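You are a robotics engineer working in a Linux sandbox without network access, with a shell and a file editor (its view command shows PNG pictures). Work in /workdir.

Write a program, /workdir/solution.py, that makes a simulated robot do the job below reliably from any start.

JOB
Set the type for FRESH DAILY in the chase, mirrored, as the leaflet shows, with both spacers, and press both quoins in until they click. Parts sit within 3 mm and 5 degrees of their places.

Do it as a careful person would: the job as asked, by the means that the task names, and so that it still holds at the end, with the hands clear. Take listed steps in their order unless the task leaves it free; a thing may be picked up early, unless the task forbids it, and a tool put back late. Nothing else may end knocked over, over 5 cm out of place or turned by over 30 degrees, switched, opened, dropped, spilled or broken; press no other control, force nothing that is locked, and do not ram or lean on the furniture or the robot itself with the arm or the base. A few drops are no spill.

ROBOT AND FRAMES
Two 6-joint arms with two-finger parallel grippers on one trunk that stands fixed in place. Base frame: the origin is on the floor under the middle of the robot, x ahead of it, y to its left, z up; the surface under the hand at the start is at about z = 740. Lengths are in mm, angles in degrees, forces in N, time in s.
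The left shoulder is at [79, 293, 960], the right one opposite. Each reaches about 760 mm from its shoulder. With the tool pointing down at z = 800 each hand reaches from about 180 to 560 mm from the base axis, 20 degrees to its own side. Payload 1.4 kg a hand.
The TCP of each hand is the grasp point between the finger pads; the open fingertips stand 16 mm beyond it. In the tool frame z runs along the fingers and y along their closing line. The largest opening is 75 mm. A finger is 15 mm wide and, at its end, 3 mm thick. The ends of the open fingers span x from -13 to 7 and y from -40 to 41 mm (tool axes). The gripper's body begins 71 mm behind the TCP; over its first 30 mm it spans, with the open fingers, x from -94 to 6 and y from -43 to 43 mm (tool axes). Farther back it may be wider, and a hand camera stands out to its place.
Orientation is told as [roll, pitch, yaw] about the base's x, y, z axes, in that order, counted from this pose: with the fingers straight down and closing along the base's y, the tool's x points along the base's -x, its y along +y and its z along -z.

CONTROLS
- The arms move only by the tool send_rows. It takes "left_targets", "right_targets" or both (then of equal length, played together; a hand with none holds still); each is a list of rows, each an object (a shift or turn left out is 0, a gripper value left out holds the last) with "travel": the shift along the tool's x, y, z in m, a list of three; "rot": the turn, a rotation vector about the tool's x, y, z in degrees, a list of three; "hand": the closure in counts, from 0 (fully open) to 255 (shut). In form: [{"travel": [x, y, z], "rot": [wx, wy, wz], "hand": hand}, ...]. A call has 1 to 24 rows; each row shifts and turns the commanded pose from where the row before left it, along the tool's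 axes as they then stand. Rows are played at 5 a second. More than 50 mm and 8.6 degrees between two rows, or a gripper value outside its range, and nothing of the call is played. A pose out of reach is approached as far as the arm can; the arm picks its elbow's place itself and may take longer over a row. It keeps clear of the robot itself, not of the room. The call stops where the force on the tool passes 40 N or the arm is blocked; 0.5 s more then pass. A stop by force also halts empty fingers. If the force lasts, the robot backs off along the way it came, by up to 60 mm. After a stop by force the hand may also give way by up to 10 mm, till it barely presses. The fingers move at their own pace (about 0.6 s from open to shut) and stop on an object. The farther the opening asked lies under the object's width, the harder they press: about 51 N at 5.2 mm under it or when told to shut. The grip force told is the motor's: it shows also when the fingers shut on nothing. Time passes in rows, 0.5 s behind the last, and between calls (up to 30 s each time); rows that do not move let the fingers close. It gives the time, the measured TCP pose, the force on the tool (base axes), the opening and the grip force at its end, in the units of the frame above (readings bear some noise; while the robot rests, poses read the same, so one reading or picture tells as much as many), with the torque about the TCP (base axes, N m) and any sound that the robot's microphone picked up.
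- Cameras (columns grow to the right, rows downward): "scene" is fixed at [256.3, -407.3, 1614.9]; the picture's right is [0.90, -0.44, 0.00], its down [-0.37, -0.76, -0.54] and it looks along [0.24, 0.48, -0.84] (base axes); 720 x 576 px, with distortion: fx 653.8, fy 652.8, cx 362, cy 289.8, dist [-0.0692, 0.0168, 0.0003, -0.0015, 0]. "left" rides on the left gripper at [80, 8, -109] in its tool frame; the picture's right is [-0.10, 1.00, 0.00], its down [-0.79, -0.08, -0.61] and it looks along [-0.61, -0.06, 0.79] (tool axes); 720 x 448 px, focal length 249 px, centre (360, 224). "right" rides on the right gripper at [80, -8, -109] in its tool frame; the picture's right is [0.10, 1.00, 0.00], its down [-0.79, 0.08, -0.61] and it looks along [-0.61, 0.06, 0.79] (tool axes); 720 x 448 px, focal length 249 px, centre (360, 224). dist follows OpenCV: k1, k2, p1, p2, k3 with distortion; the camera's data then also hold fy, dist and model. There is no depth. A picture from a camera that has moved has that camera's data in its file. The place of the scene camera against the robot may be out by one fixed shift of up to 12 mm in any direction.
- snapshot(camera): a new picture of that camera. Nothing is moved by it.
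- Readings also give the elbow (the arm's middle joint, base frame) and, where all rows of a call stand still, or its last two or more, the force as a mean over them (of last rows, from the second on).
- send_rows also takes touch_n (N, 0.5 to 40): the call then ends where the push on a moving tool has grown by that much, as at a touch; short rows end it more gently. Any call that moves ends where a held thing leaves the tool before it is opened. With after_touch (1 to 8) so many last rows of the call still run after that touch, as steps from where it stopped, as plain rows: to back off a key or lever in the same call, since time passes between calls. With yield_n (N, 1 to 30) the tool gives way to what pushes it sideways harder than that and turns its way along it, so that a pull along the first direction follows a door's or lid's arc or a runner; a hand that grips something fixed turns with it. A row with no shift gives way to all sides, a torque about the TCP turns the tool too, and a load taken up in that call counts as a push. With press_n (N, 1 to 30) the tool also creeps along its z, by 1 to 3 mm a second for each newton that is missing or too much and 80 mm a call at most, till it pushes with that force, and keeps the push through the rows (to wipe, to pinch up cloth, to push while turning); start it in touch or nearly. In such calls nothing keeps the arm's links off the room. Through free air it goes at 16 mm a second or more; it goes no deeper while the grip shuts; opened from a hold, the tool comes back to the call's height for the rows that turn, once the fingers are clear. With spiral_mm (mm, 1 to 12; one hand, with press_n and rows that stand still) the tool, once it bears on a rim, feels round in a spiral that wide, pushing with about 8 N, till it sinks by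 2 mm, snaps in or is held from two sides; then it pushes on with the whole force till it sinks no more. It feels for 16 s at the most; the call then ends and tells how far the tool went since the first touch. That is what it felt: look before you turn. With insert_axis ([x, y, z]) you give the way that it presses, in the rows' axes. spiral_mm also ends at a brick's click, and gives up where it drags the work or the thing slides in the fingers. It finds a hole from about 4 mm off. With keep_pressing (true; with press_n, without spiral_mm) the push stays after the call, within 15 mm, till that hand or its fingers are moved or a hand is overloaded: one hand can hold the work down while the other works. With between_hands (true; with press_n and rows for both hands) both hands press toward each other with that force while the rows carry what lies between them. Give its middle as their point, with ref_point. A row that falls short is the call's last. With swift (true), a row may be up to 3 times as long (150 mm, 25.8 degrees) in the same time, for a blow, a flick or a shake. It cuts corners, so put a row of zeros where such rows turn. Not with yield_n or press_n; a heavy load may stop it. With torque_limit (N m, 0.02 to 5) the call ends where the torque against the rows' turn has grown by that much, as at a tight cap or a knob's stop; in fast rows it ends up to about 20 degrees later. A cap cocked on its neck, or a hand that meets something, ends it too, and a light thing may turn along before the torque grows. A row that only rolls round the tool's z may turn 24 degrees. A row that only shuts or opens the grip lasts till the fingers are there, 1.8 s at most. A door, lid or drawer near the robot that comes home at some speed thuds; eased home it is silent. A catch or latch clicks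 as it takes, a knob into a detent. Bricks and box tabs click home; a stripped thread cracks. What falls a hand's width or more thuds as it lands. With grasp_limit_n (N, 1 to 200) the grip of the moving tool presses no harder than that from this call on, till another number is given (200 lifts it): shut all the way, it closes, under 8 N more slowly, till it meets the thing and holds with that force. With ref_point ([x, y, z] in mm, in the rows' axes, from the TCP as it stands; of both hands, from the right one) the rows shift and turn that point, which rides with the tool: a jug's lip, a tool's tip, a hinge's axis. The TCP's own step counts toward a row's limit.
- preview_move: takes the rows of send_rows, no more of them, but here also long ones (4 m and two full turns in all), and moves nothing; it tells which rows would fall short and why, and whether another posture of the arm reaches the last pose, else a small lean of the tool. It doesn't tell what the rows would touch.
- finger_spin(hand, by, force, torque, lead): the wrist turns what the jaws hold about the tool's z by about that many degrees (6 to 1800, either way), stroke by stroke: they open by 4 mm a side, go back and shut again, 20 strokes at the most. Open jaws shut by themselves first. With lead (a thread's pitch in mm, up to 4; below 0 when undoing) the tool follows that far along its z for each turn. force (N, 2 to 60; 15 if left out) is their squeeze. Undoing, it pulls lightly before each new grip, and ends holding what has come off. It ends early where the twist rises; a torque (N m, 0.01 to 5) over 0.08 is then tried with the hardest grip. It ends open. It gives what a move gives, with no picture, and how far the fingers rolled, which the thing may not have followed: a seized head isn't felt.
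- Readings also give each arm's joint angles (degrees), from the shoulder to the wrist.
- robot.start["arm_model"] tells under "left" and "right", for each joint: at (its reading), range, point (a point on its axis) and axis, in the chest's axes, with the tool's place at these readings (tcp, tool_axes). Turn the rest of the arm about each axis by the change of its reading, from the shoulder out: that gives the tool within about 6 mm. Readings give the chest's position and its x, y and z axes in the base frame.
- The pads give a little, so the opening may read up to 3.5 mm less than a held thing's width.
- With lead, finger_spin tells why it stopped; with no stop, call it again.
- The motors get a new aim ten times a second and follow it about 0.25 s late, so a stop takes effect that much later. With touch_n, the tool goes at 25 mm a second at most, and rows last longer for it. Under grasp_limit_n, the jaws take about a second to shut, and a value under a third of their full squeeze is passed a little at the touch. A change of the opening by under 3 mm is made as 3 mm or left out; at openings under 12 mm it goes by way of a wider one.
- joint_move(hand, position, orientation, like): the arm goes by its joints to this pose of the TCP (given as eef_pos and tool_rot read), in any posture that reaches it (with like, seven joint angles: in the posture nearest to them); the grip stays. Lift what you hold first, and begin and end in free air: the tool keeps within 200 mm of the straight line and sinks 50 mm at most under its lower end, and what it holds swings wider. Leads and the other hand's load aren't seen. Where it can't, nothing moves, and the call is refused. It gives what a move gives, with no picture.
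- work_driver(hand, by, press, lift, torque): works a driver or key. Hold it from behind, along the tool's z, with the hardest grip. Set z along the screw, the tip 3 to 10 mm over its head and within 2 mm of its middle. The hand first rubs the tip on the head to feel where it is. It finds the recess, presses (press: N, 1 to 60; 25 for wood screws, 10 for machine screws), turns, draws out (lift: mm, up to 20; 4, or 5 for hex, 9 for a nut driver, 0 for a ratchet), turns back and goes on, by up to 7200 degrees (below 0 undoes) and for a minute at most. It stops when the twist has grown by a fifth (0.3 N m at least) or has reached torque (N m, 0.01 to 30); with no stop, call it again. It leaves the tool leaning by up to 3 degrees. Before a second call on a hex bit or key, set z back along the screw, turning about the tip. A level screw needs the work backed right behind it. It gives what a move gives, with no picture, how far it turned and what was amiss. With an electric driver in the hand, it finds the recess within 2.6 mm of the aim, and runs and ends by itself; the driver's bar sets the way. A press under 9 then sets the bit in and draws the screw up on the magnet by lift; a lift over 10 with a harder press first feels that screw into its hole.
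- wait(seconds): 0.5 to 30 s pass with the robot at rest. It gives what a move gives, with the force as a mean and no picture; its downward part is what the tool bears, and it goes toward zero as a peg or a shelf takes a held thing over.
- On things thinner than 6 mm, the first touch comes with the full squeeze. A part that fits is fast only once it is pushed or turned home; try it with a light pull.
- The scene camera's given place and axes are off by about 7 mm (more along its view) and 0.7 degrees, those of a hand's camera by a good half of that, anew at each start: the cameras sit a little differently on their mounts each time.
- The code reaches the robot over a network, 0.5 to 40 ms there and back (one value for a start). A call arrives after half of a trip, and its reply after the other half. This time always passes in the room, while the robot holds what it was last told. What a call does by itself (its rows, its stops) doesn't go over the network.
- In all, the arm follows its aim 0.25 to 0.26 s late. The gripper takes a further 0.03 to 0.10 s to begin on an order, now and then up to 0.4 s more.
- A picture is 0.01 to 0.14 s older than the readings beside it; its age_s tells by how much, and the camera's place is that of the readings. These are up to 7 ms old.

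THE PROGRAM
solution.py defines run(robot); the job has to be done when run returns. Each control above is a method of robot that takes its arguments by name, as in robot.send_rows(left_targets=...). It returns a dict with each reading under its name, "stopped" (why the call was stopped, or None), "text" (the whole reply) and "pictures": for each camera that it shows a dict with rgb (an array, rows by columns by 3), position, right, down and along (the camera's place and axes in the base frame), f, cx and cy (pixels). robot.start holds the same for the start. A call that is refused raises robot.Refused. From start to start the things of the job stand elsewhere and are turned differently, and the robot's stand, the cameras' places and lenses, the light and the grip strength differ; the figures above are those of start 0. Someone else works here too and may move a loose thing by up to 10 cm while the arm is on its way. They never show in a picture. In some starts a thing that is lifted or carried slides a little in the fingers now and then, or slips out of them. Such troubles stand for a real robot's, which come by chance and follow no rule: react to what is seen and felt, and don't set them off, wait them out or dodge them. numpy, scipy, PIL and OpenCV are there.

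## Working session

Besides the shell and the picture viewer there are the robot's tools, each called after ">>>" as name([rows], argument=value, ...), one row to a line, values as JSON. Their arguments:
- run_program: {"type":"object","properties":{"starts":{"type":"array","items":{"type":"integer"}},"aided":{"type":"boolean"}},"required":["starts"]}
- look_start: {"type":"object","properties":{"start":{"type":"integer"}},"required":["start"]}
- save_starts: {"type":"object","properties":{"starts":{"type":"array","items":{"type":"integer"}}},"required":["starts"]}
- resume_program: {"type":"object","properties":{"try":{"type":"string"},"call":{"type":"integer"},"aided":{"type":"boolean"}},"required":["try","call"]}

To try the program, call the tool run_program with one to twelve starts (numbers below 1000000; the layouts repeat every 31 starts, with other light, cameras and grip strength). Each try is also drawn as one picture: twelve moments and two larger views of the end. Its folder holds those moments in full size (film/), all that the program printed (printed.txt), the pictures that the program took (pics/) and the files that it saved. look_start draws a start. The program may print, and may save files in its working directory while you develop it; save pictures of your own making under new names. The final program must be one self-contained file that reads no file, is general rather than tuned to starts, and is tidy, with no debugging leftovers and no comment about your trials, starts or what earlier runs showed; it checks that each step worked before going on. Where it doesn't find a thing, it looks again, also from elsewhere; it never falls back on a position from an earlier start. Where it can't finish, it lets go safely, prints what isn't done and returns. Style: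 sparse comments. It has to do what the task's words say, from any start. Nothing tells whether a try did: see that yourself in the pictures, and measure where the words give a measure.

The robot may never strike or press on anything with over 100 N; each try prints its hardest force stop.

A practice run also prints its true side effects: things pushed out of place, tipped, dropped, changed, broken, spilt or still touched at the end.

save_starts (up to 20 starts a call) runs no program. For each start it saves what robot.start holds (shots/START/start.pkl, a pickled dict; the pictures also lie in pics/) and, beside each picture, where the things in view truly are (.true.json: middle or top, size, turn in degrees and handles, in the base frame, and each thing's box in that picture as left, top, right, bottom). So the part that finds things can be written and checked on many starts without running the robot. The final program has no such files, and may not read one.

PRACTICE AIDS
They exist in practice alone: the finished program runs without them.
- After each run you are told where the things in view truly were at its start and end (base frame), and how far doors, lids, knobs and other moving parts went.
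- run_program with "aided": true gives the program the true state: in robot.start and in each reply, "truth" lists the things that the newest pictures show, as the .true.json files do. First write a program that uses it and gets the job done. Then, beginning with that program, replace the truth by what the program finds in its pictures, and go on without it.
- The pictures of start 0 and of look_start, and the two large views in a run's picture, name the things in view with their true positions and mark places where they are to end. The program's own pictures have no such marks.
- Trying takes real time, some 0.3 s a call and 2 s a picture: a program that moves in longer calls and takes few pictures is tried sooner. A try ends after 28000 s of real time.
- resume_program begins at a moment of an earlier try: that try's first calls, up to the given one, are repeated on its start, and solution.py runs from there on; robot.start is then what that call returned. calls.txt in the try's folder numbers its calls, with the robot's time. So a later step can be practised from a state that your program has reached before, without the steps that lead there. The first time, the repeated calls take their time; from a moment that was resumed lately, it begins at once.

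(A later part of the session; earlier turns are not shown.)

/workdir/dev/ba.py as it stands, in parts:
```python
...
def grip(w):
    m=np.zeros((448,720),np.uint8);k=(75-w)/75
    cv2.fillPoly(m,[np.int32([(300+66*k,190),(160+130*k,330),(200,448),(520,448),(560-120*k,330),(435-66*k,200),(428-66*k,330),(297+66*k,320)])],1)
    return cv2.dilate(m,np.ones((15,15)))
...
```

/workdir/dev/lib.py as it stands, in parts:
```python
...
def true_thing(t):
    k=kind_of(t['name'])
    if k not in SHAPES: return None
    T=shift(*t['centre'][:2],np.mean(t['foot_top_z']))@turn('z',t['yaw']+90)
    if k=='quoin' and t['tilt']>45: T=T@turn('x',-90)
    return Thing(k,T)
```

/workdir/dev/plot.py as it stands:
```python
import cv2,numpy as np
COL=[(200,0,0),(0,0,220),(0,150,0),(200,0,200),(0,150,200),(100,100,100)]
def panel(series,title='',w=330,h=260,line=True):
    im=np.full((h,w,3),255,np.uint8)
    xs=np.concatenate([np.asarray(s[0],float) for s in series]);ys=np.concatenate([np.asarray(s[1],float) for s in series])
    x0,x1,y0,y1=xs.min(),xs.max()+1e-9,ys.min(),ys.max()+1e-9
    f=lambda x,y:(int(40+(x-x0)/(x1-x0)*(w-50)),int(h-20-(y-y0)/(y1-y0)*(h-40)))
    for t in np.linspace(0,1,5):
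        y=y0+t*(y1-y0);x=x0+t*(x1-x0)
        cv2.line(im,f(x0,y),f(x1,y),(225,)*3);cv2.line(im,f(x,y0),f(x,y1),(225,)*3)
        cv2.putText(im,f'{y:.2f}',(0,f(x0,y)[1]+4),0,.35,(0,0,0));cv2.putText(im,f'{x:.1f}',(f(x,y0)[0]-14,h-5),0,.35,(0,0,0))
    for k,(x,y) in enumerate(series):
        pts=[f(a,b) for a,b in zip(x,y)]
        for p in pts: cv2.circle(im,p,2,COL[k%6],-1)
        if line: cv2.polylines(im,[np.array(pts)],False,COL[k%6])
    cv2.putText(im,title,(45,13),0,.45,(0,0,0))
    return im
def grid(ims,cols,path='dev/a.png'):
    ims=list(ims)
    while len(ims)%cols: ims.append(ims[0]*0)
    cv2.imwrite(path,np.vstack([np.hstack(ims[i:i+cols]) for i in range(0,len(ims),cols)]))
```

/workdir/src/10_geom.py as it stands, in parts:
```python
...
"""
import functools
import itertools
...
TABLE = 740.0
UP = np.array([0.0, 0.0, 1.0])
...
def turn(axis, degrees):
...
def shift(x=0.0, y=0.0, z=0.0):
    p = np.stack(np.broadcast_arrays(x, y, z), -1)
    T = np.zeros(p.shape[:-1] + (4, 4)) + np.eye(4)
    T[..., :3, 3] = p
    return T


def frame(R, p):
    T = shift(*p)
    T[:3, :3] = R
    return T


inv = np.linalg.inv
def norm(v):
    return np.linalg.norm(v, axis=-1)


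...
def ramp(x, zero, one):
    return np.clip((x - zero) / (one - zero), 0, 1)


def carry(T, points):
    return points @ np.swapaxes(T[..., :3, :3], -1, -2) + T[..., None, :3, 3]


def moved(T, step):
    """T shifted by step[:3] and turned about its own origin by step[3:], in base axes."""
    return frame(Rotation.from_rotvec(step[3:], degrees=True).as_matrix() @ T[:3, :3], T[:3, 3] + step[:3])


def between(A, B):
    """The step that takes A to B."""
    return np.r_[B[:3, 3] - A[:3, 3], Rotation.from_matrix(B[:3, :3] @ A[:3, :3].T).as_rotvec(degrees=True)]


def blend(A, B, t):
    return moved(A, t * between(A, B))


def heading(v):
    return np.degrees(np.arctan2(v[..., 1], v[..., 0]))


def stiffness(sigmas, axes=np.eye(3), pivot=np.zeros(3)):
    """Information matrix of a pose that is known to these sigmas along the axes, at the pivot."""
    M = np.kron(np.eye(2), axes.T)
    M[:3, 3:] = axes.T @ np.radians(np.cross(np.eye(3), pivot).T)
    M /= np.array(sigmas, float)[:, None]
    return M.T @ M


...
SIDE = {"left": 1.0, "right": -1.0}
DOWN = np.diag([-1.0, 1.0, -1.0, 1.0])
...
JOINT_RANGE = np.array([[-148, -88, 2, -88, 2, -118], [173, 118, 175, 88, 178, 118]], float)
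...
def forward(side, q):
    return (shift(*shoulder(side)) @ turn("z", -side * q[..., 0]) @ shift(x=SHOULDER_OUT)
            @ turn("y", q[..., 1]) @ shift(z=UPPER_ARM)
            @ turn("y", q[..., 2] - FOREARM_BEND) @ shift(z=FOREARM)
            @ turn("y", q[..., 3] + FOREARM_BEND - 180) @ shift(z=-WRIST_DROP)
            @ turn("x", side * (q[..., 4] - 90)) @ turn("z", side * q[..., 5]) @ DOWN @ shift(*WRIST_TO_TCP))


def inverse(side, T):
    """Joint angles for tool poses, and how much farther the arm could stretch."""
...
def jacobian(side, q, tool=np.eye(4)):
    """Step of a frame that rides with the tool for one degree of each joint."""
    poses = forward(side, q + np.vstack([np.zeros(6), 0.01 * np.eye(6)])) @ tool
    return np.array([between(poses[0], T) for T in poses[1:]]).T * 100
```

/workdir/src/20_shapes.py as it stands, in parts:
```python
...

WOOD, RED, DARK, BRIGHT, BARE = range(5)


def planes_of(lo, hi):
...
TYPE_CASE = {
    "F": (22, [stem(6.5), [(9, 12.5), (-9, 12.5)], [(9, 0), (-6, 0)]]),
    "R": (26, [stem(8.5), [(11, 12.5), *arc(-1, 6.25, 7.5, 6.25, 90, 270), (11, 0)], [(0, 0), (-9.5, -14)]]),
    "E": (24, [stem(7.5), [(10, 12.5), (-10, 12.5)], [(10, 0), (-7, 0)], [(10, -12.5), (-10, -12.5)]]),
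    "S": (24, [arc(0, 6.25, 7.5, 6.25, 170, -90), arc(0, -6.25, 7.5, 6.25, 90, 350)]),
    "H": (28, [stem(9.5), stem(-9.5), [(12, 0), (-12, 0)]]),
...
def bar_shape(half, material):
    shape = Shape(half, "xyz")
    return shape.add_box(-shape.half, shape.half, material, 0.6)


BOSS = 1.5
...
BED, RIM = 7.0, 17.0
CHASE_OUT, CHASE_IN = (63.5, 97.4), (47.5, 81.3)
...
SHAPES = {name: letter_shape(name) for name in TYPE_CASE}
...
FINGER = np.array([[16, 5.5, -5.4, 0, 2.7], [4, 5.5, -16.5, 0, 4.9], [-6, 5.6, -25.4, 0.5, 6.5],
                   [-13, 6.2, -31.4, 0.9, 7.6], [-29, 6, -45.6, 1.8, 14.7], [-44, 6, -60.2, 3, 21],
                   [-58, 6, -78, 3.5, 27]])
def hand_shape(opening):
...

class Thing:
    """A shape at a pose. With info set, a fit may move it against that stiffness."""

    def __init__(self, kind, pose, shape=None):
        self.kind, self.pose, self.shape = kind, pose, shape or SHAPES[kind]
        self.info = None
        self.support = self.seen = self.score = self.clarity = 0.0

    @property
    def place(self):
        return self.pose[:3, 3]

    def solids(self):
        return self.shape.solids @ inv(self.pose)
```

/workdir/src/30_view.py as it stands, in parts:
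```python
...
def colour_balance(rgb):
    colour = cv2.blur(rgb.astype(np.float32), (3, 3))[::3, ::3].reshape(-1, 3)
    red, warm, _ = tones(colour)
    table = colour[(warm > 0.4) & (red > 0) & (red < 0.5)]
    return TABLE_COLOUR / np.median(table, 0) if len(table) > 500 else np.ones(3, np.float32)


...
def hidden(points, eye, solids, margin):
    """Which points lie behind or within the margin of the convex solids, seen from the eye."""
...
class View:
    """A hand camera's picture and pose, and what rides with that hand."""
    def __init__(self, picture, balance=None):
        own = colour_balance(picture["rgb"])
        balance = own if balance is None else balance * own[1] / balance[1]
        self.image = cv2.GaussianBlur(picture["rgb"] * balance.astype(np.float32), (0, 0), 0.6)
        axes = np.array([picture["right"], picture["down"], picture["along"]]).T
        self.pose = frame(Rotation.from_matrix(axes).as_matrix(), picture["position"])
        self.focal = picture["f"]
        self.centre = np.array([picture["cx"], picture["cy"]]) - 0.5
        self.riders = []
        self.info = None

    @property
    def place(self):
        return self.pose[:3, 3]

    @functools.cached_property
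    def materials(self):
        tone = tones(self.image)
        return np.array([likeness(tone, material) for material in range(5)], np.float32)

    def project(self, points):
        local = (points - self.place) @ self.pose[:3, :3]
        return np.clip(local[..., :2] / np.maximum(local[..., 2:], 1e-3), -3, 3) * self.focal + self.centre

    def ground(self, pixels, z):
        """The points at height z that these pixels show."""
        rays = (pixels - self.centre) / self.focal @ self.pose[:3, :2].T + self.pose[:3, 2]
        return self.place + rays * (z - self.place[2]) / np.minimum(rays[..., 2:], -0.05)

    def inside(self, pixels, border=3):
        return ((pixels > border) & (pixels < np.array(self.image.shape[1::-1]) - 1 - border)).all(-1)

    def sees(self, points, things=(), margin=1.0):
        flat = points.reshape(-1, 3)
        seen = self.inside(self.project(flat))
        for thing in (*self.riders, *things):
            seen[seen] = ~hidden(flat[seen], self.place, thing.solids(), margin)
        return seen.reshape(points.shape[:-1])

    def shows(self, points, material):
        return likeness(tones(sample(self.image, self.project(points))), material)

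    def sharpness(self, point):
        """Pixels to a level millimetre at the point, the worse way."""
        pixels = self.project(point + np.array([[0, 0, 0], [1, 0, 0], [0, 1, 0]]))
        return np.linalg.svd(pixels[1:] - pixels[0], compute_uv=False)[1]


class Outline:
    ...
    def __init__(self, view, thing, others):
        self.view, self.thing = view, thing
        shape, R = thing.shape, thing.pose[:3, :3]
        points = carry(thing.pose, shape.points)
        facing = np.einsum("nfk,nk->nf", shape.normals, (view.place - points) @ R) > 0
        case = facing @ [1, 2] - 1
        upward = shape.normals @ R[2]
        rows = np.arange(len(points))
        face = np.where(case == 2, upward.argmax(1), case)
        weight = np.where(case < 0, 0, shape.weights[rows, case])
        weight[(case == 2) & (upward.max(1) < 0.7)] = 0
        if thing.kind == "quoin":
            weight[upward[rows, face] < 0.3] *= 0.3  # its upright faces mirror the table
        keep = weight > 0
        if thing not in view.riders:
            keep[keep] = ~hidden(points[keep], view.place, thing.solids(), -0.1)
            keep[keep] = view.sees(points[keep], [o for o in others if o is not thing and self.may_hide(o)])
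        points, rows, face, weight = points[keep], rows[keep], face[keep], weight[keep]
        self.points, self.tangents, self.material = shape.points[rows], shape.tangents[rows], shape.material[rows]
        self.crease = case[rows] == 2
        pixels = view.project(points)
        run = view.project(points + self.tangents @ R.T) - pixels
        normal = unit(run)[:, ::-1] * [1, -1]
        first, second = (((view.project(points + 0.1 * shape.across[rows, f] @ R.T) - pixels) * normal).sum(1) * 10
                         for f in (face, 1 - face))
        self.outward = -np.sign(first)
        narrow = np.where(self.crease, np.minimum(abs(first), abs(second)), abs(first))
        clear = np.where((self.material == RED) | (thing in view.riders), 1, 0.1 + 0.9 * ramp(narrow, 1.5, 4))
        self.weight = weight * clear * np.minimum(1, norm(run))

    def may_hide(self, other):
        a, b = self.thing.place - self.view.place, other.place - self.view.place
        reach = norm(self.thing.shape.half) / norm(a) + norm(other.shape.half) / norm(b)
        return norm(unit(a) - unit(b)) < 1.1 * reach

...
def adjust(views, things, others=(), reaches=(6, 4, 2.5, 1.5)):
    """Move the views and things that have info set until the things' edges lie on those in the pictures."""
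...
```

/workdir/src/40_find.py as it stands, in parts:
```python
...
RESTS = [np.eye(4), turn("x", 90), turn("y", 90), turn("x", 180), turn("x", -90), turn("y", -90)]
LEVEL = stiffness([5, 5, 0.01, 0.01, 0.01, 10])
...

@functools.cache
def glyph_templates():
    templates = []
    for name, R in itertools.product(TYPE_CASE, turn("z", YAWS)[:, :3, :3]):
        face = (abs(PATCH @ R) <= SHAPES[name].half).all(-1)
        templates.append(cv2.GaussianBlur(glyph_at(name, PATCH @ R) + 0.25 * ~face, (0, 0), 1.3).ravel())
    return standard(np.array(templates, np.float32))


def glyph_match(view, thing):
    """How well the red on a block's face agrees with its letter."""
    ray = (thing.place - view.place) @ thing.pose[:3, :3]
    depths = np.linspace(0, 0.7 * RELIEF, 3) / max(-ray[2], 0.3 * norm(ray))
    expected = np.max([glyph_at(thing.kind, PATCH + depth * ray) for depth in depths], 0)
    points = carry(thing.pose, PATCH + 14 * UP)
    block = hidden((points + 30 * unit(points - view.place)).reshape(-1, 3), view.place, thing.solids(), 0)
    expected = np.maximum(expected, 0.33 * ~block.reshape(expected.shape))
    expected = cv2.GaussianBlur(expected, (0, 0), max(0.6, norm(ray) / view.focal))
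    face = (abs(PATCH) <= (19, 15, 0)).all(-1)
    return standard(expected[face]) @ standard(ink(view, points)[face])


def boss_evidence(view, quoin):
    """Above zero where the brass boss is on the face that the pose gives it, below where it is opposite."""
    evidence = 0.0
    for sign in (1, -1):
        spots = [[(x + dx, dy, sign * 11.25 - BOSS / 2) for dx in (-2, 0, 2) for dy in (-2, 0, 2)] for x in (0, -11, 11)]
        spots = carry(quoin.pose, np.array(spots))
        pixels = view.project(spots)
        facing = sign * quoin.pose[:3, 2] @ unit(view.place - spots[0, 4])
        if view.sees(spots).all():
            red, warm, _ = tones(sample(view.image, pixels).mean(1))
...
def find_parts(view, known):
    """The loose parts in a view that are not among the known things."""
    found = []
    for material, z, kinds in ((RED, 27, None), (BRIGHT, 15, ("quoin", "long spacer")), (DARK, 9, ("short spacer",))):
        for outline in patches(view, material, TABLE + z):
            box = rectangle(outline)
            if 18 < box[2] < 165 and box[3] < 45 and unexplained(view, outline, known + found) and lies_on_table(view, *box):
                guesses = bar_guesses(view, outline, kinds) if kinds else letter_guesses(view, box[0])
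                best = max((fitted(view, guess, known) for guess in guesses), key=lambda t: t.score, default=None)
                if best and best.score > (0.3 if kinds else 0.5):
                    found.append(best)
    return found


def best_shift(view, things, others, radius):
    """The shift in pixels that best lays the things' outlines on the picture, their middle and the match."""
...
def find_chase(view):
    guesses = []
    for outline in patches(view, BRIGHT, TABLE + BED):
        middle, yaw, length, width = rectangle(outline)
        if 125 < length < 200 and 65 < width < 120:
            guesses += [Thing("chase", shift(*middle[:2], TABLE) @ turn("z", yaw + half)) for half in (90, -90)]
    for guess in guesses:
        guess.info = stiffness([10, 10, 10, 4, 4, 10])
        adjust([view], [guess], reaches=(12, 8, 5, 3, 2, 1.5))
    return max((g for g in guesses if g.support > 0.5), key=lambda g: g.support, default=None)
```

```bash
cd /workdir; python3 - <<'E'
s=open('src/30_view.py').read()
s=s.replace('''        self.pose = frame(Rotation.from_matrix(axes).as_matrix(), picture["position"])
''','''        self._pose = frame(Rotation.from_matrix(axes).as_matrix(), picture["position"])
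''')
s=s.replace('''    @property
    def place(self):
        return self.pose[:3, 3]

    @functools''','''    @property
    def pose(self):
        return self._pose

    @pose.setter
    def pose(self, pose):
        for rider in self.riders:
            rider.pose = pose @ inv(self._pose) @ rider.pose
        self._pose = pose

    @property
    def place(self):
        return self.pose[:3, 3]

    @functools''')
s=s.replace('''    def sees(self, points, things=(), margin=1.0):
''','''    def sees(self, points, things=(), margin=1.0, own=None):
''').replace('''            seen[seen] = ~hidden(flat[seen], self.place, thing.solids(), margin)
''','''            if thing is not own:
                seen[seen] = ~hidden(flat[seen], self.place, thing.solids(), margin)
''').replace("view.sees(points[keep], [o for o in others if o is not thing and self.may_hide(o)])","view.sees(points[keep], filter(self.may_hide, others), own=thing)")
open('src/30_view.py','w').write(s)
s=open('src/20_shapes.py').read()
s=s.replace('''    def solids(self):
''','''    @property
    def bottom(self):
        return self.place[2] - abs(self.pose[2, :3]) @ self.shape.half

    def corners(self):
        return carry(self.pose, CORNERS * self.shape.half)

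    def solids(self):
''').replace("self.support = self.seen = self.score = self.clarity = 0.0","self.support = self.seen = self.score = self.clarity = self.boss = 0.0")
s=s.replace("BARE = range(5)\n","BARE = range(5)\nCORNERS = np.array(list(itertools.product((1, -1), repeat=3)))\n")
s=s.replace('''class Thing:''','''@functools.cache
def hand_points(width, spare):
    """Points all over a hand whose fingers move between the width and that much more."""
    points = []
    for z in (16, 14, 12, 9, 6, 2, -3, -9, -16, -25, -35, -46, -58):
        front, back, pad, outside = (np.interp(-z, -FINGER[:, 0], column) for column in FINGER.T[1:])
        for x, y in itertools.product(np.linspace(front, back, 3 if z > 10 else 5), (pad, outside + spare / 2)):
            points += [(x, width / 2 + y, z), (x, -width / 2 - y, z)]
    points += itertools.product((-94, 7), range(-48, 49, 16), (-71, -100))
    return np.vstack([points, HAND_TIPS])


TIP = shift(z=16.0)
CAMERA_BOX = np.array(list(itertools.product((-14, 14), (-22, 0, 22), (3, -26)))) @ turn("y", -37.6)[:3, :3].T + (80, 0, -109)
HAND_TIPS = np.vstack([CAMERA_BOX, CORNERS * (45, 45, 60) + (-44, 0, -170), [(-94, 43, -71), (-94, -43, -71)]])


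def clearance(points, things):
    """The least distance of each cloud of points from the things; below zero where it cuts into one."""
    least = np.full(points.shape[:-2], 99.0)
    flat = points.reshape(-1, 3).astype(np.float32)
    for thing in things:
        local = carry(inv(thing.pose).astype(np.float32), flat)
        near = np.flatnonzero((abs(local) < thing.shape.half + 30).all(1))
        for planes in thing.shape.solids:
            gaps = (planes[:, :3] @ local[near].T + planes[:, 3:]).max(0)
            np.minimum.at(least.reshape(-1), near // points.shape[-2], gaps)
    return least


class Thing:''')
open('src/20_shapes.py','w').write(s)
s=open('src/40_find.py').read()
s=s.replace("if 125 < length < 200 and 65 < width < 120:","if 125 < length < 225 and 65 < width < 140:")
open('src/40_find.py','w').write(s)
E
cat > src/50_arm.py <<'E'
# ---------------------------------------------------------------- arms

class Mishap(Exception):
    """A step went wrong in a way that calls for a fresh look."""


# By joint, in degrees: how far a command must lead to overcome friction, steadily or for one row, up and down.
LEAD = np.array([[0.3, 1.3, 0.5, 0.95, 1.0, 0.7], [-0.35, -2.1, -0.7, -1.4, -1.0, -0.75]])
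KICK = np.array([[0.8, 2.1, 1.4, 1.7, 1.6, 1.2], [-0.8, -2.8, -2.0, -1.9, -1.6, -1.2]])
KICK_GAIN = np.array([0.35, 0.65, 1.0, 0.65, 0.3, 0.4])
LEAST_SCATTER = np.array([0.05, 0.08, 0.3, 0.1, 0.04, 0.05])
MOST_SCATTER = np.array([0.13, 0.33, 0.35, 0.3, 0.16, 0.19])
JOINT_SETS = np.array(list(itertools.product((0, 1), repeat=6)))[1:]
ROW_SHIFT, ROW_TURN, ROWS = 48.0, 8.4, 24


class Arm:
    """One soft arm: offsets its joints' friction and learns from pictures where its hand truly is."""

    def __init__(self, robot, name):
        self.robot, self.name, self.side = robot, name, SIDE[name]
        self.lead, self.kick = LEAD.copy(), KICK.copy()
        self.errors, self.doubt = np.zeros(9), np.diag([2.0] * 6 + [8.0] * 3) ** 2
        self.residue = np.eye(4)
        self.held = self.grip = None
        self.read(robot.start)
        self.command = self.q
        picture = robot.start["pictures"][name]
        self.balance = colour_balance(picture["rgb"])
        view, hand = View(picture), Thing("hand", self.pose, hand_shape(self.opening))
        view.info = stiffness([2.2, 2.2, 5, 0.22, 0.22, 0.22], view.pose[:3, :3])
        adjust([view], [hand], reaches=(14, 10, 6, 4, 2.5, 1.5))
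        self.mount = inv(hand.pose) @ view.pose

    def read(self, reply):
        self.reply = reply
        self.q = np.delete(reply[self.name + "_joint angles"], 2)
        self.opening = reply[self.name + "_grip_width"]

    def pose_at(self, q):
        return shift(*self.errors[6:]) @ forward(self.side, q + self.errors[:6]) @ self.residue

    @property
    def pose(self):
        return self.pose_at(self.q)

    def joints(self, pose):
        q, slack = inverse(self.side, shift(*-self.errors[6:]) @ pose @ inv(self.residue))
        return q - self.errors[:6], slack

    def strain(self, poses):
        """A cost for poses near the limits of the arm, infinite beyond them."""
        q, slack = self.joints(poses)
        room = np.minimum(q - JOINT_RANGE[0], JOINT_RANGE[1] - q).min(-1)
        cost = 6 * ramp(slack, 45, 5) ** 2 + 3 * ramp(room, 20, 5) + abs(q[..., 5]) / 150 + abs(q[..., 4] - 90) / 60
        return np.where((slack > 5) & (room > 5) & (self.side * poses[..., 1, 3] > -230), cost, np.inf)

    def slopes(self, pivot):
        q = self.q + self.errors[:6]
        return jacobian(self.side, q, self.residue @ inv(self.pose) @ pivot)

    def picture(self):
        view = View(self.robot.snapshot(camera=self.name)["pictures"][self.name], self.balance)
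        view.pose = self.pose @ self.mount
        view.riders = [Thing("hand", self.pose, hand_shape(self.opening))]
        if self.held:
            self.held.pose = self.pose @ self.grip
            view.riders.append(self.held)
        return view

    def locate(self, view, learn=False):
        """Take the hand's true pose from a view that has been fitted to the scene."""
        true = view.pose @ inv(self.mount)
        self.residue = np.eye(4)
        if learn:
            H = np.c_[self.slopes(self.pose), np.eye(6, 3)]
            gain = self.doubt @ H.T @ inv(H @ self.doubt @ H.T + np.diag([4, 4, 2, 1, 1, 1]) ** 2)
            self.errors = self.errors + gain @ between(self.pose, true)
            self.doubt += np.diag([0.1] * 6 + [0.5] * 3) ** 2 - gain @ H @ self.doubt
        self.residue = inv(self.pose) @ true

    def play(self, commands, **row):
        rows = []
        for command in commands:
            a, b = forward(self.side, self.command), forward(self.side, command)
            step = between(a, b)
            count = 1 + int(max(norm(step[:3]) / ROW_SHIFT, norm(step[3:]) / ROW_TURN))
            for i in range(count):
                axes = blend(a, b, i / count)[:3, :3] / count
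                rows.append(dict(row, travel=(step[:3] @ axes / 1000).tolist(), rot=(step[3:] @ axes).tolist()))
            self.command = command
        for i in range(0, len(rows), ROWS):
            self.read(self.robot.send_rows(**{self.name + "_targets": rows[i:i + ROWS]}))
            if self.reply["stopped"]:
                reason = self.reply["stopped"]
                self.anchor()
                raise Mishap(reason)

    def anchor(self):
        """Set the commanded pose afresh, as rows only tell changes of it."""
        self.command = self.q + self.lead.mean(0)
        pose = forward(self.side, self.command) @ DOWN
        angles = Rotation.from_matrix(pose[:3, :3]).as_euler("xyz", degrees=True)
        try:
            self.read(self.robot.joint_move(hand=self.name, position=pose[:3, 3].tolist(), orientation=angles.tolist()))
        except self.robot.Refused:
            self.command = self.q

    def signed(self, table, way):
        return np.select([way > 0, way < 0], table, self.lead.mean(0))

    def learn(self, table, way, correction, usual):
        table += np.array([way > 0, way < 0]) * np.clip(correction, -0.3, 0.3)
        np.clip(table, usual - 1.2, usual + 1.2, out=table)

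    def follow(self, path):
        """Go through these joint angles, each joint's command leading it by its friction."""
        at, way, commands = self.q, np.zeros(6), []
        for q in np.clip(path, JOINT_RANGE[0] + 2, JOINT_RANGE[1] - 2):
            moves = abs(q - at) > 0.2
            way, at = np.where(moves, q - at, way), np.where(moves, q, at)
            commands.append(q + self.signed(self.lead, way))
        self.play([self.q + 0.7 * (commands[0] - path[0]), *commands, commands[-1]])
        self.learn(self.lead, way, 0.3 * (path[-1] - self.q), LEAD)

    def line(self, a, b, pace=35.0):
        step = between(a, b)
        count = 1 + int(max(norm(step[:3]) / pace, norm(step[3:]) / 7))
        return [self.joints(blend(a, b, (i + 1) / count))[0] for i in range(count)]

    def go(self, pose, pace=15.0):
        self.follow(self.line(self.pose, pose, pace))

    def jog(self, change, learn=True):
        """Turn joints by a little; one that is to turn less than it would slip gets a short kick."""
        small, target = abs(change) < 0.6, self.q + change
        rest = target + self.signed(self.lead, change * ~small)
        kick = self.q + self.signed(self.kick, change) + change / KICK_GAIN
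        self.play([self.q + self.lead.mean(0), np.where(small, kick, rest), rest])
        if learn:
            self.learn(self.kick, change * small, 0.4 * (target - self.q) / KICK_GAIN, KICK)
            self.learn(self.lead, change * ~small, 0.3 * (target - self.q), LEAD)

    def trim(self, pivot, target, weights):
        """Bring a frame that rides with the hand nearer to the target, by the joints that do it most surely."""
        slopes = (weights @ self.slopes(pivot)) * JOINT_SETS[:, None]
        error = weights @ between(pivot, target)
        normal = np.swapaxes(slopes, 1, 2) @ slopes
        changes = np.linalg.solve(normal + 0.05 * np.eye(6), (error @ slopes)[..., None])
        scatter = np.minimum(LEAST_SCATTER + 0.35 * abs(changes[..., 0]), MOST_SCATTER)
        costs = norm((slopes @ changes)[..., 0] - error) ** 2 + (np.einsum("sjj->sj", normal) * scatter ** 2).sum(1)
        self.jog(changes[costs.argmin(), :, 0])

    def set_opening(self, width):
        self.play([self.q + self.lead.mean(0)])
        self.play([self.command], hand=int(round(255 * np.clip(1 - width / 75, 0, 1))))
E
cat > src/60_scene.py <<'E'
# ---------------------------------------------------------------- what is known of the table

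CELL = 10.0
CELLS = np.stack(np.meshgrid(np.arange(150, 900, CELL), np.arange(-520, 560, CELL), TABLE, indexing="ij"), -1)[:, :, 0]
LEAFLET_LEAN = 28.0


def mismatch(thing, pose):
    """Distance and angle between a thing and a pose, whichever way round it fits best."""
    steps = np.array([between(thing.pose @ S, pose) for S in thing.shape.symmetries])
    return norm(steps[0, :3]), norm(steps[:, 3:]).min()


class Scene:
    def __init__(self):
        self.chase = None
        self.loose, self.placed, self.walls = [], [], []
        self.bare = np.zeros(CELLS.shape[:2], bool)

    @property
    def forme(self):
        return [self.chase, *self.placed] if self.chase else []

    @property
    def things(self):
        return self.forme + self.loose

    def in_view(self, view, share=0.7):
        return [t for t in self.loose if view.sharpness(t.place) > 0.35 and view.sees(t.corners()).mean() >= share]

    def align(self, view, radius):
        """Roughly lay the known things over the picture by moving the view."""
        groups = [[t] for t in self.in_view(view)] + [self.forme] * bool(self.chase)
        matches = [(*best_shift(view, group, self.things, radius), 1 + 2 * (self.chase in group)) for group in groups]
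        matches = [match for match in matches if match[2] > 0.15]
        if not matches:
            return
        shifts, points, scores, weights = map(np.array, zip(*matches))
        targets, prior = view.project(points) + shifts, view.pose
        info = stiffness([radius / 4] * 3 + [radius / 16] * 3)
        for scale in np.geomspace(radius, 4, 8):
            miss, *nudged = view.project(points + 0.01 * np.eye(4, 3, -1)[:, None]) - targets
            slope = np.moveaxis(nudged - miss, 0, -1) * -100
            A = np.concatenate([slope, np.radians(np.cross((points - view.place)[:, None], slope))], -1).reshape(-1, 6)
            weight = np.repeat(scores * weights / (1 + (norm(miss) / scale) ** 2) ** 2, 2)
            gradient = A.T @ (weight * miss.ravel()) + info @ between(prior, view.pose)
            view.pose = moved(view.pose, -np.linalg.solve(A.T @ (weight[:, None] * A) + info, gradient))

    def fit(self, view, play):
        loose = self.in_view(view)
        before = [t.pose for t in loose]
        for thing in loose:
            thing.info = stiffness([play, play, 0.01, 0.01, 0.01, 3])
        view.info = stiffness([5, 5, 5, 2, 2, 2])
        adjust([view], loose + self.forme, self.loose)
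        for thing, pose in zip(loose, before):
            if thing.support < 0.35:
                thing.pose = pose

    def look(self, arm, radius=30):
        """Take a picture, find out where the hand is, and bring the list of things up to date."""
        view = arm.picture()
        self.align(view, radius)
        self.fit(view, 2)
        if not any(t.support > 0.4 for t in self.in_view(view) + self.forme):
            self.merge(view)
            self.fit(view, 30)
        if not self.chase:
            self.note_chase(view)
        self.merge(view)
        self.fit(view, 2)
        arm.locate(view, learn=sum(t.seen * (t.support > 0.4) for t in self.in_view(view) + self.forme) > 100)
        for quoin in (t for t in self.in_view(view, 1) if t.kind == "quoin" and t.support > 0.4):
            quoin.boss += boss_evidence(view, quoin)
            if quoin.boss < 0:
                quoin.pose, quoin.boss = quoin.pose @ shift(z=-BOSS) @ turn("x", 180), -quoin.boss
        near = norm(CELLS - view.place) < 2.6 * (view.place[2] - TABLE)
        self.bare |= near & view.sees(CELLS) & (view.shows(CELLS, BARE) > 0.5)
        return view

    def note_chase(self, view):
        chase = find_chase(view)
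        if chase:
            yaw = (heading(chase.pose[:3, 0]) + 90) % 180 - 90
            place = view.ground(view.project(chase.place), TABLE)
            self.chase = Thing("chase", shift(*place) @ turn("z", yaw))
            self.chase.info = LEVEL
            self.fit(view, 5)

    def merge(self, view):
        gone = [t for t in self.in_view(view, 1) if t.support < 0.25 and t.seen > 15]
        for new in find_parts(view, self.forme):
            old = min(self.loose, key=lambda t: norm(t.place - new.place), default=None)
            if old and norm(old.place - new.place) < 15:
                same = old.kind == new.kind and (mismatch(old, new.pose)[1] < 15 or old.kind == "quoin"
                                                 and mismatch(old, new.pose @ turn("x", 180))[1] < 15)
                better = new.clarity * new.score ** 3 > old.clarity * old.score ** 3
                if same and better:
                    old.clarity, old.score = new.clarity, new.score
                if old not in gone and (same or not better):
                    continue
                self.loose.remove(old)
            self.loose.append(new)
        self.loose = [t for t in self.loose if t not in gone]

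    def track(self, arm):
        """Take a picture after a small move and find out where the hand is."""
        view = arm.picture()
        for rough in (False, True):
            view.pose = arm.pose @ arm.mount
            if rough:
                self.align(view, 24)
            near_chase = self.chase and norm(self.chase.place - arm.pose[:3, 3]) < 130
            things = self.forme + ([] if near_chase and arm.held else self.in_view(view, 0.25))
            view.info = stiffness([2, 2, 2, 0.4, 0.4, 0.4])
            adjust([view], things, self.loose, (7, 4, 2.5, 1.5))
            if sum(t.seen * (t.support - 0.35) for t in things) >= 0:
                arm.locate(view)
                return view
        raise Mishap("the picture does not show what it should")

    def note_leaflet(self):
        """Put a leaning wall where the bare table ends behind the chase."""
        bare = cv2.morphologyEx(np.uint8(self.bare), cv2.MORPH_OPEN, np.ones((3, 3))) > 0
        ends = CELLS[len(bare) - 1 - bare[::-1].argmax(0), np.arange(bare.shape[1])][bare.any(0)]
        guesses = self.chase.pose @ shift(np.arange(90, 230, 4)[:, None]) @ turn("z", np.arange(-24, 25, 2))
        local = carry(inv(guesses.reshape(-1, 4, 4)), ends)
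        close = ramp(abs(local[..., 0]), 14, 4) * (abs(local[..., 1]) < 300)
        best = close.sum(1).argmax()
        span = local[best, close[best] > 0, 1]
        if len(span) > 8:
            middle, half = span.max() - 215, np.array([40, 245, 170])
            pose = guesses.reshape(-1, 4, 4)[best] @ shift(y=middle) @ turn("y", LEAFLET_LEAN) @ shift(half[0], 0, half[2])
            self.walls = [Thing("leaflet", pose, bar_shape(half, BRIGHT))]

    def free_spots(self, part, anchors):
        """For each anchor, a place near it with room for the part and the fingers."""
        things = [t for t in self.things if t is not part] + self.walls
        table = self.bare | (clearance(CELLS[:, :, None] + 3 * UP, self.things + [part]) < 20)
        table = cv2.morphologyEx(np.uint8(table), cv2.MORPH_CLOSE, np.ones((3, 3)))
        free = np.pad(table & (clearance(CELLS[:, :, None] + 3 * UP, things) > 3), 1)
        room = cv2.distanceTransform(free, cv2.DIST_L2, 5)[1:-1, 1:-1] * CELL - 5 - norm(part.shape.half[:2])
        merit = np.where(room > 5, 6 * np.minimum(room, 35), -np.inf)
        best = {np.argmax(merit - norm(CELLS[..., :2] - anchor[:2])) for anchor in anchors}
        return [CELLS.reshape(-1, 3)[i] for i in sorted(best) if room.flat[i] > 5]
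E
cat > src/70_plan.py <<'E'
# ---------------------------------------------------------------- planning grasps and regrasps

TILTS = (-40, -30, -20, -10, 0, 10, 20, 27, 34, 41, 48, 54)
SHALLOW, DEEP = 7.0, 12.0
PICK_SPARE, PUT_SPARE = 14, 4
MOST_DROP = 8.0
TRANSFER_COST = 8.0

Transfer = collections.namedtuple("Transfer", "arm grasp width pick put final")


def rest_of(pose):
    return max(RESTS, key=lambda rest: rest[2, :3] @ pose[2, :3])


def grasps_of(shape, rest):
    """Hand poses in a part's frame with their width and cost, for the part lying in this way."""
    half = abs(rest[:3, :3]) @ shape.half
    for yaw in (0, 90, 180, 270):
        along, across = half[:2] if yaw % 180 == 0 else half[1::-1]
        deep = min(DEEP, 2 * half[2] - 5)
        holds = [(deep, x) for x in ((0, -15, 15, -30, 30) if along > 25 else (0, -0.35 * along, 0.35 * along))]
        for tilt, (depth, x) in itertools.product(TILTS, holds + [(SHALLOW, 0)] * (deep == DEEP) * 1 if across < 22 else ()):
            centring = np.clip(depth * np.tan(np.radians(tilt - 21)) / 2, -0.3 * along, 0.3 * along)
            tip = shift(x + centring, 0, half[2] - depth + 5.4 * abs(np.sin(np.radians(tilt))))
            cost = ((tilt - 8) / 28) ** 2 + 2.5 * abs(x) / along + (depth < deep)
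            yield inv(rest) @ turn("z", yaw) @ tip @ turn("y", -tilt) @ DOWN @ inv(TIP), round(2 * across), cost


def leaning(pose, shape, axis, angle):
    """The pose turned about one of its level axes or the upright, its lowest point as high as before."""
    rest = rest_of(pose)
    turned = pose @ inv(rest) @ turn(axis, angle) @ rest
    return shift(z=(abs(turned[2, :3]) - abs(pose[2, :3])) @ shape.half) @ turned


def variants(pose, shape, axes, angles, price):
    yield pose, 0.0
    for axis, angle, sign in itertools.product(axes, angles, (1, -1)):
        yield leaning(pose, shape, axis, sign * angle), price * angle


class Stations:
    """Poses at which a part may be taken or let go, with the cost of each arm and grasp there."""

    def __init__(self, planner, entries):
        self.planner = planner
        self.nodes, self.poses, price, self.spare = map(np.array, zip(*entries))
        self.checked = np.zeros(len(price), bool)
        self.costs = np.full((len(planner.arms), len(price), len(planner.grasps)), np.inf, np.float32)
        height = np.einsum("pk,gkj->pgj", self.poses[:, 2], planner.grasps)
        lowest = (height[..., :3] @ HAND_TIPS.T).min(-1) + height[..., 3] - TABLE
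        pose, grasp = np.nonzero(lowest > 9)
        tools = self.poses[pose] @ planner.grasps[grasp]
        for costs, arm in zip(self.costs, planner.arms):
            costs[pose, grasp] = price[pose] + arm.strain(tools) + 3 * ramp(lowest[pose, grasp], 20, 9)

    def check(self, index):
        """Add the cost of coming near other things at one pose."""
        planner, spare = self.planner, self.spare[index]
        self.checked[index] = True
        least, ample = (0.3, 2.5) if spare == PUT_SPARE else (1.5, 7)
        for width in np.unique(planner.widths):
            rows = np.flatnonzero((planner.widths == width) & np.isfinite(self.costs[:, index]).any(0))
            local = hand_points(width, spare)
            points = carry(self.poses[index] @ planner.grasps[rows], local)
            tips = local[:, 2] > -10
            gap = np.min([clearance(points[:, tips], planner.obstacles), clearance(points[:, ~tips], planner.obstacles) - 4,
                          clearance(points, planner.scene.walls) - 4], 0)
            fits = (gap > least) & (points[..., 2].min(1) > TABLE + 2.5)
            self.costs[:, index, rows] += np.where(fits, 3 * ramp(gap, ample, least) ** 2, np.inf)


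class Planner:
    """Finds the cheapest chain of grasps that takes a part to its goal, if need be by way of the table."""

    START, GOAL = 0, 1

    def __init__(self, scene, arms, part, goal):
        self.scene, self.arms, self.part, self.goal = scene, arms, part, goal
        self.obstacles = [t for t in scene.things if t is not part]
        self.holder = next((arm for arm in arms if arm.held is part), None)
        now = rest_of(part.pose)
        self.rests = [now]
        if all((now @ S)[2, 2] < 0.5 for S in part.shape.symmetries):
            self.rests += [RESTS[0]] + ([RESTS[1], RESTS[4]] if now[2, 2] < -0.5 else [])
        grasps = [grasp for rest in self.rests for grasp in grasps_of(part.shape, rest)]
        if self.holder:
            grasps.append((inv(self.holder.grip), round(2 * abs(self.holder.grip[1, :3]) @ part.shape.half), 0))
        self.grasps, self.widths, self.prices = map(np.array, zip(*grasps))

    def ends(self):
        pose, shape = self.part.pose, self.part.shape
        starts = [*variants(pose, shape, "xy", (8, 16), 0.45), *list(variants(pose, shape, "z", (12, 24, 36), 0.4))[1:]]
        picks = [(self.START, pose, price, PICK_SPARE) for pose, price in starts]
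        puts = [(self.GOAL, shift(z=drop) @ pose @ S, price + 0.3 * drop, PUT_SPARE)
                for pose, price in variants(self.goal, shape, "y" * (self.part.kind == "long spacer"), (4, 8, 12), 0.6)
                for S in shape.symmetries for drop in np.linspace(0, MOST_DROP, 5)]
        return picks, puts

    def stopovers(self):
        place, shape = self.part.place, self.part.shape
        anchors = [place, *np.array([(400, 0), (300, 0), (450, 130), (450, -130), (380, 280), (380, -280)])]
        poses = [shift(*spot + abs(rest[2, :3]) @ shape.half * UP) @ turn("z", yaw) @ rest
                 for spot in self.scene.free_spots(self.part, anchors) for yaw in range(0, 360, 30) for rest in self.rests]
        picks = [(node, pose, 0, PICK_SPARE) for node, pose in enumerate(poses, 2)]
        puts = [(node, leant, price + norm(pose[:3, 3] - place) / 500, PICK_SPARE) for node, pose in enumerate(poses, 2)
                for leant, price in variants(pose, shape, "xy" * (len(self.rests) > 1), (12,), 0.15)]
        return picks, puts

    def search(self, picks, puts):
        picks, puts = Stations(self, picks), Stations(self, puts)
        for _ in range(400):
            to_go = np.full(max(picks.nodes.max(), self.GOAL) + 1, np.inf, np.float32)
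            to_go[self.GOAL] = 0
            for _ in range(5):
                onward = puts.costs + to_go[puts.nodes, None]
                whole = picks.costs + (onward.min(1) + self.prices + TRANSFER_COST)[:, None]
                np.minimum.at(to_go, picks.nodes, whole.min((0, 2)))
            if self.holder:
                whole[:, picks.nodes == self.START] = np.inf
                arm = self.arms.index(self.holder)
                whole[arm, 0, -1] = to_go[self.START] = onward[arm, :, -1].min() + TRANSFER_COST
                picks.checked[0] = True
            if np.isinf(to_go[self.START]):
                break
            node, route, settled = self.START, [], True
            while node != self.GOAL:
                rows = np.flatnonzero(picks.nodes == node)
                arm, row, grasp = np.unravel_index(whole[:, rows].argmin(), whole[:, rows].shape)
                pick, put = rows[row], onward[arm, :, grasp].argmin()
                node = puts.nodes[put]
                route.append(Transfer(self.arms[arm], self.grasps[grasp], self.widths[grasp],
                                      picks.poses[pick], puts.poses[put], node == self.GOAL))
                for stations, index in ((picks, pick), (puts, put)):
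                    if not stations.checked[index]:
                        stations.check(index)
                        settled = False
            if settled:
                return route, to_go[self.START]
        return [], np.inf

    def route(self):
        picks, puts = self.ends()
        route, cost = self.search(picks, puts)
        if cost > 2 * TRANSFER_COST + 3:
            more_picks, more_puts = self.stopovers()
            route = self.search(picks + more_picks, puts + more_puts)[0] or route
        return route
E
sed -i 's/holds + \[(SHALLOW, 0)\] \* (deep == DEEP) \* 1 if across < 22 else ()/holds if across < 22 else ()/; s/^        for tilt, (depth, x) in/        holds += [(SHALLOW, 0)] if deep == DEEP else []\n&/' src/70_plan.py
cat > src/80_job.py <<'E'
# ---------------------------------------------------------------- the job

ROW_X, QUOIN_X = 28.2, 23.8
SHORT_SPACER_Y, LONG_SPACER_Y, QUOIN_Y = -54.6, 20.0, -71.45
CLOSE_UP = (0.5, 1.1, 1.6, 1.9, 0.9)  # letters are set a little tight, to leave room for the last of the line


def layout():
    """Each part in the leaflet's order, with its place in the chase and how far to the right of it to aim."""
    yield "short spacer", (0, SHORT_SPACER_Y), 0
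    yield "long spacer", (0, LONG_SPACER_Y), 0
    for word, x in (("FRESH", ROW_X), ("DAILY", -ROW_X)):
        widths = np.array([TYPE_CASE[letter][0] for letter in word])
        start = SHORT_SPACER_Y + SHAPES["short spacer"].half[1]
        gap = (CHASE_IN[1] - start - widths.sum()) / (len(word) + 1)
        for letter, y, tight in zip(word, start + np.cumsum(widths + gap) - widths / 2, CLOSE_UP):
            yield letter, (x, y), tight
    yield "quoin", (QUOIN_X, QUOIN_Y), 0
    yield "quoin", (-QUOIN_X, QUOIN_Y), 0
E
cat >> dev/lib.py <<'E'
def true_layout(s):
    ts={}
    for c in ('scene','left','right'):
        for t in json.load(open(f'/workdir/shots/{s%31}/pics/000_{c}.true.json'))['things']:
            if true_thing(t): ts[(t['name'],tuple(t['centre']))]=true_thing(t)
    return list(ts.values())
def describe(t):
    a,b=t.pick@t.grasp,t.put@t.grasp;f=lambda T:round(np.degrees(np.arctan2(-T[2,0],-T[2,2])));l=lambda T:round(np.degrees(np.arccos(min(1,abs(T[2,:3]).max()))))
    return f"{t.arm.name[0]}{t.width}:{f(a)}{'/%d'%l(t.pick) if l(t.pick) else ''}{'>%d'%f(b) if f(a)!=f(b) else ''}{'/%d'%l(t.put) if l(t.put) else ''}"
E
cat > dev/tplan.py <<'E'
from lib import *
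import types
for s in map(int,sys.argv[1:]) if sys.argv[1:] else range(31):
    robot=types.SimpleNamespace(start=pickle.load(open(f'shots/{s}/start.pkl','rb')))
    arms=[Arm(robot,h) for h in SIDE];sc=Scene();sc.loose=true_layout(s)
    P=[t.place+[200,170,-14] for t in sc.loose if t.kind=='P']+[t.place+[125,-235,-14] for t in sc.loose if t.kind=='T']
    c=P[0];sc.chase=Thing('chase',shift(*c))
    sc.bare=(CELLS[...,0]>c[0]-280)&(CELLS[...,1]>c[1]-290)&(CELLS[...,1]<c[1]+430)&(CELLS[...,0]<c[0]+np.where(abs(CELLS[...,1]-c[1])<210,150,280));sc.note_leaflet()
    out=[];t0=time.time();n=0
    for kind,(x,y),tight in layout():
        part=next(t for t in sc.loose if t.kind==kind);goal=sc.chase.pose@shift(x,y-tight,BED+part.shape.half[2])
        r=Planner(sc,arms,part,goal).route();n+=len(r)
        tw=round(norm(between(part.pose,r[0].pick)[5:])) if r else 0
        out.append(kind[0]+' '+('~%d'%tw if tw>3 else '')+(','.join(map(describe,r))+('v' if r[-1].put[2,3]>goal[2,3]+3 else '') if r else 'NONE'))
        sc.loose.remove(part);part.pose=goal;sc.placed.append(part)
    print(s,c[:2],n,'%.0fs'%(time.time()-t0),' '.join(out),flush=True)
E
sed -i 's/^import functools/import collections\nimport functools/' src/10_geom.py; python3 dev/tplan.py 0 3 20 26 28 29
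```

```text
0 [545. -28.] 17 2s s l14:48 l l18:41 F r22:27,l22:48 R r36:48 E r36:41,r24:34v S l36:48 H l28:34v D r27:27 A l36:41 I l36:34 L l22:27v Y l36:-20 q l38:10,r38:-36>54 q r38:48>-42
3 [595. -28.] 17 2s s r14:34 l r18:41/8 F r22:20,r22:41 R l26:54v E r36:0,r24:48v S l24:48v H l28:41v D l27:48 A ~12l30:54v I r15:34v L r22:41v Y l36:48/8 q r38:41>-37/12,r18:34 q r38:48>-42
20 [595. -28.] 17 2s s r14:34 l r18:48/8 F r22:48,r22:41 R l26:20,r26:41v E r24:48v S l24:48v H l28:41v D r27:27 A l30:34v I r15:34v L l36:-40 Y l30:34v q ~12r38:48>-30/12,r18:34 q ~12r38:-36>54
26 [595. -28.] 16 1s s r14:34 l r18:41/8 F r22:41 R l26:48v E l24:54v S l24:48v H r28:54v D r27:27 A r30:34v I r15:34v L l22:34v Y l36:54 q l24:0,r38:41>-37/12,r18:34 q r38:48>-42
28 [445. -78.] 17 3s s l14:41 l r18:0 F r22:0 R r36:20 E r24:10v S r36:10 H l36:20 D l27:41,r27:0 A l36:20 I r36:0 L l36:10 Y l36:10 q r24:10,r38:-36>54 q r24:10,r38:-36>54
29 [ 595. -128.] 20 3s s r14:27 l r18:34/8 F ~12r22:27 R l36:54,r26:34v E r24:34v S r24:34/16v H r28:41v D r27:20 A l36:20,r36:34 I r36:48 L l22:20,r22:27v Y l30:41,r30:27v q r38:41>-37/12,r18:27 q r24:0,r38:-36>54
```

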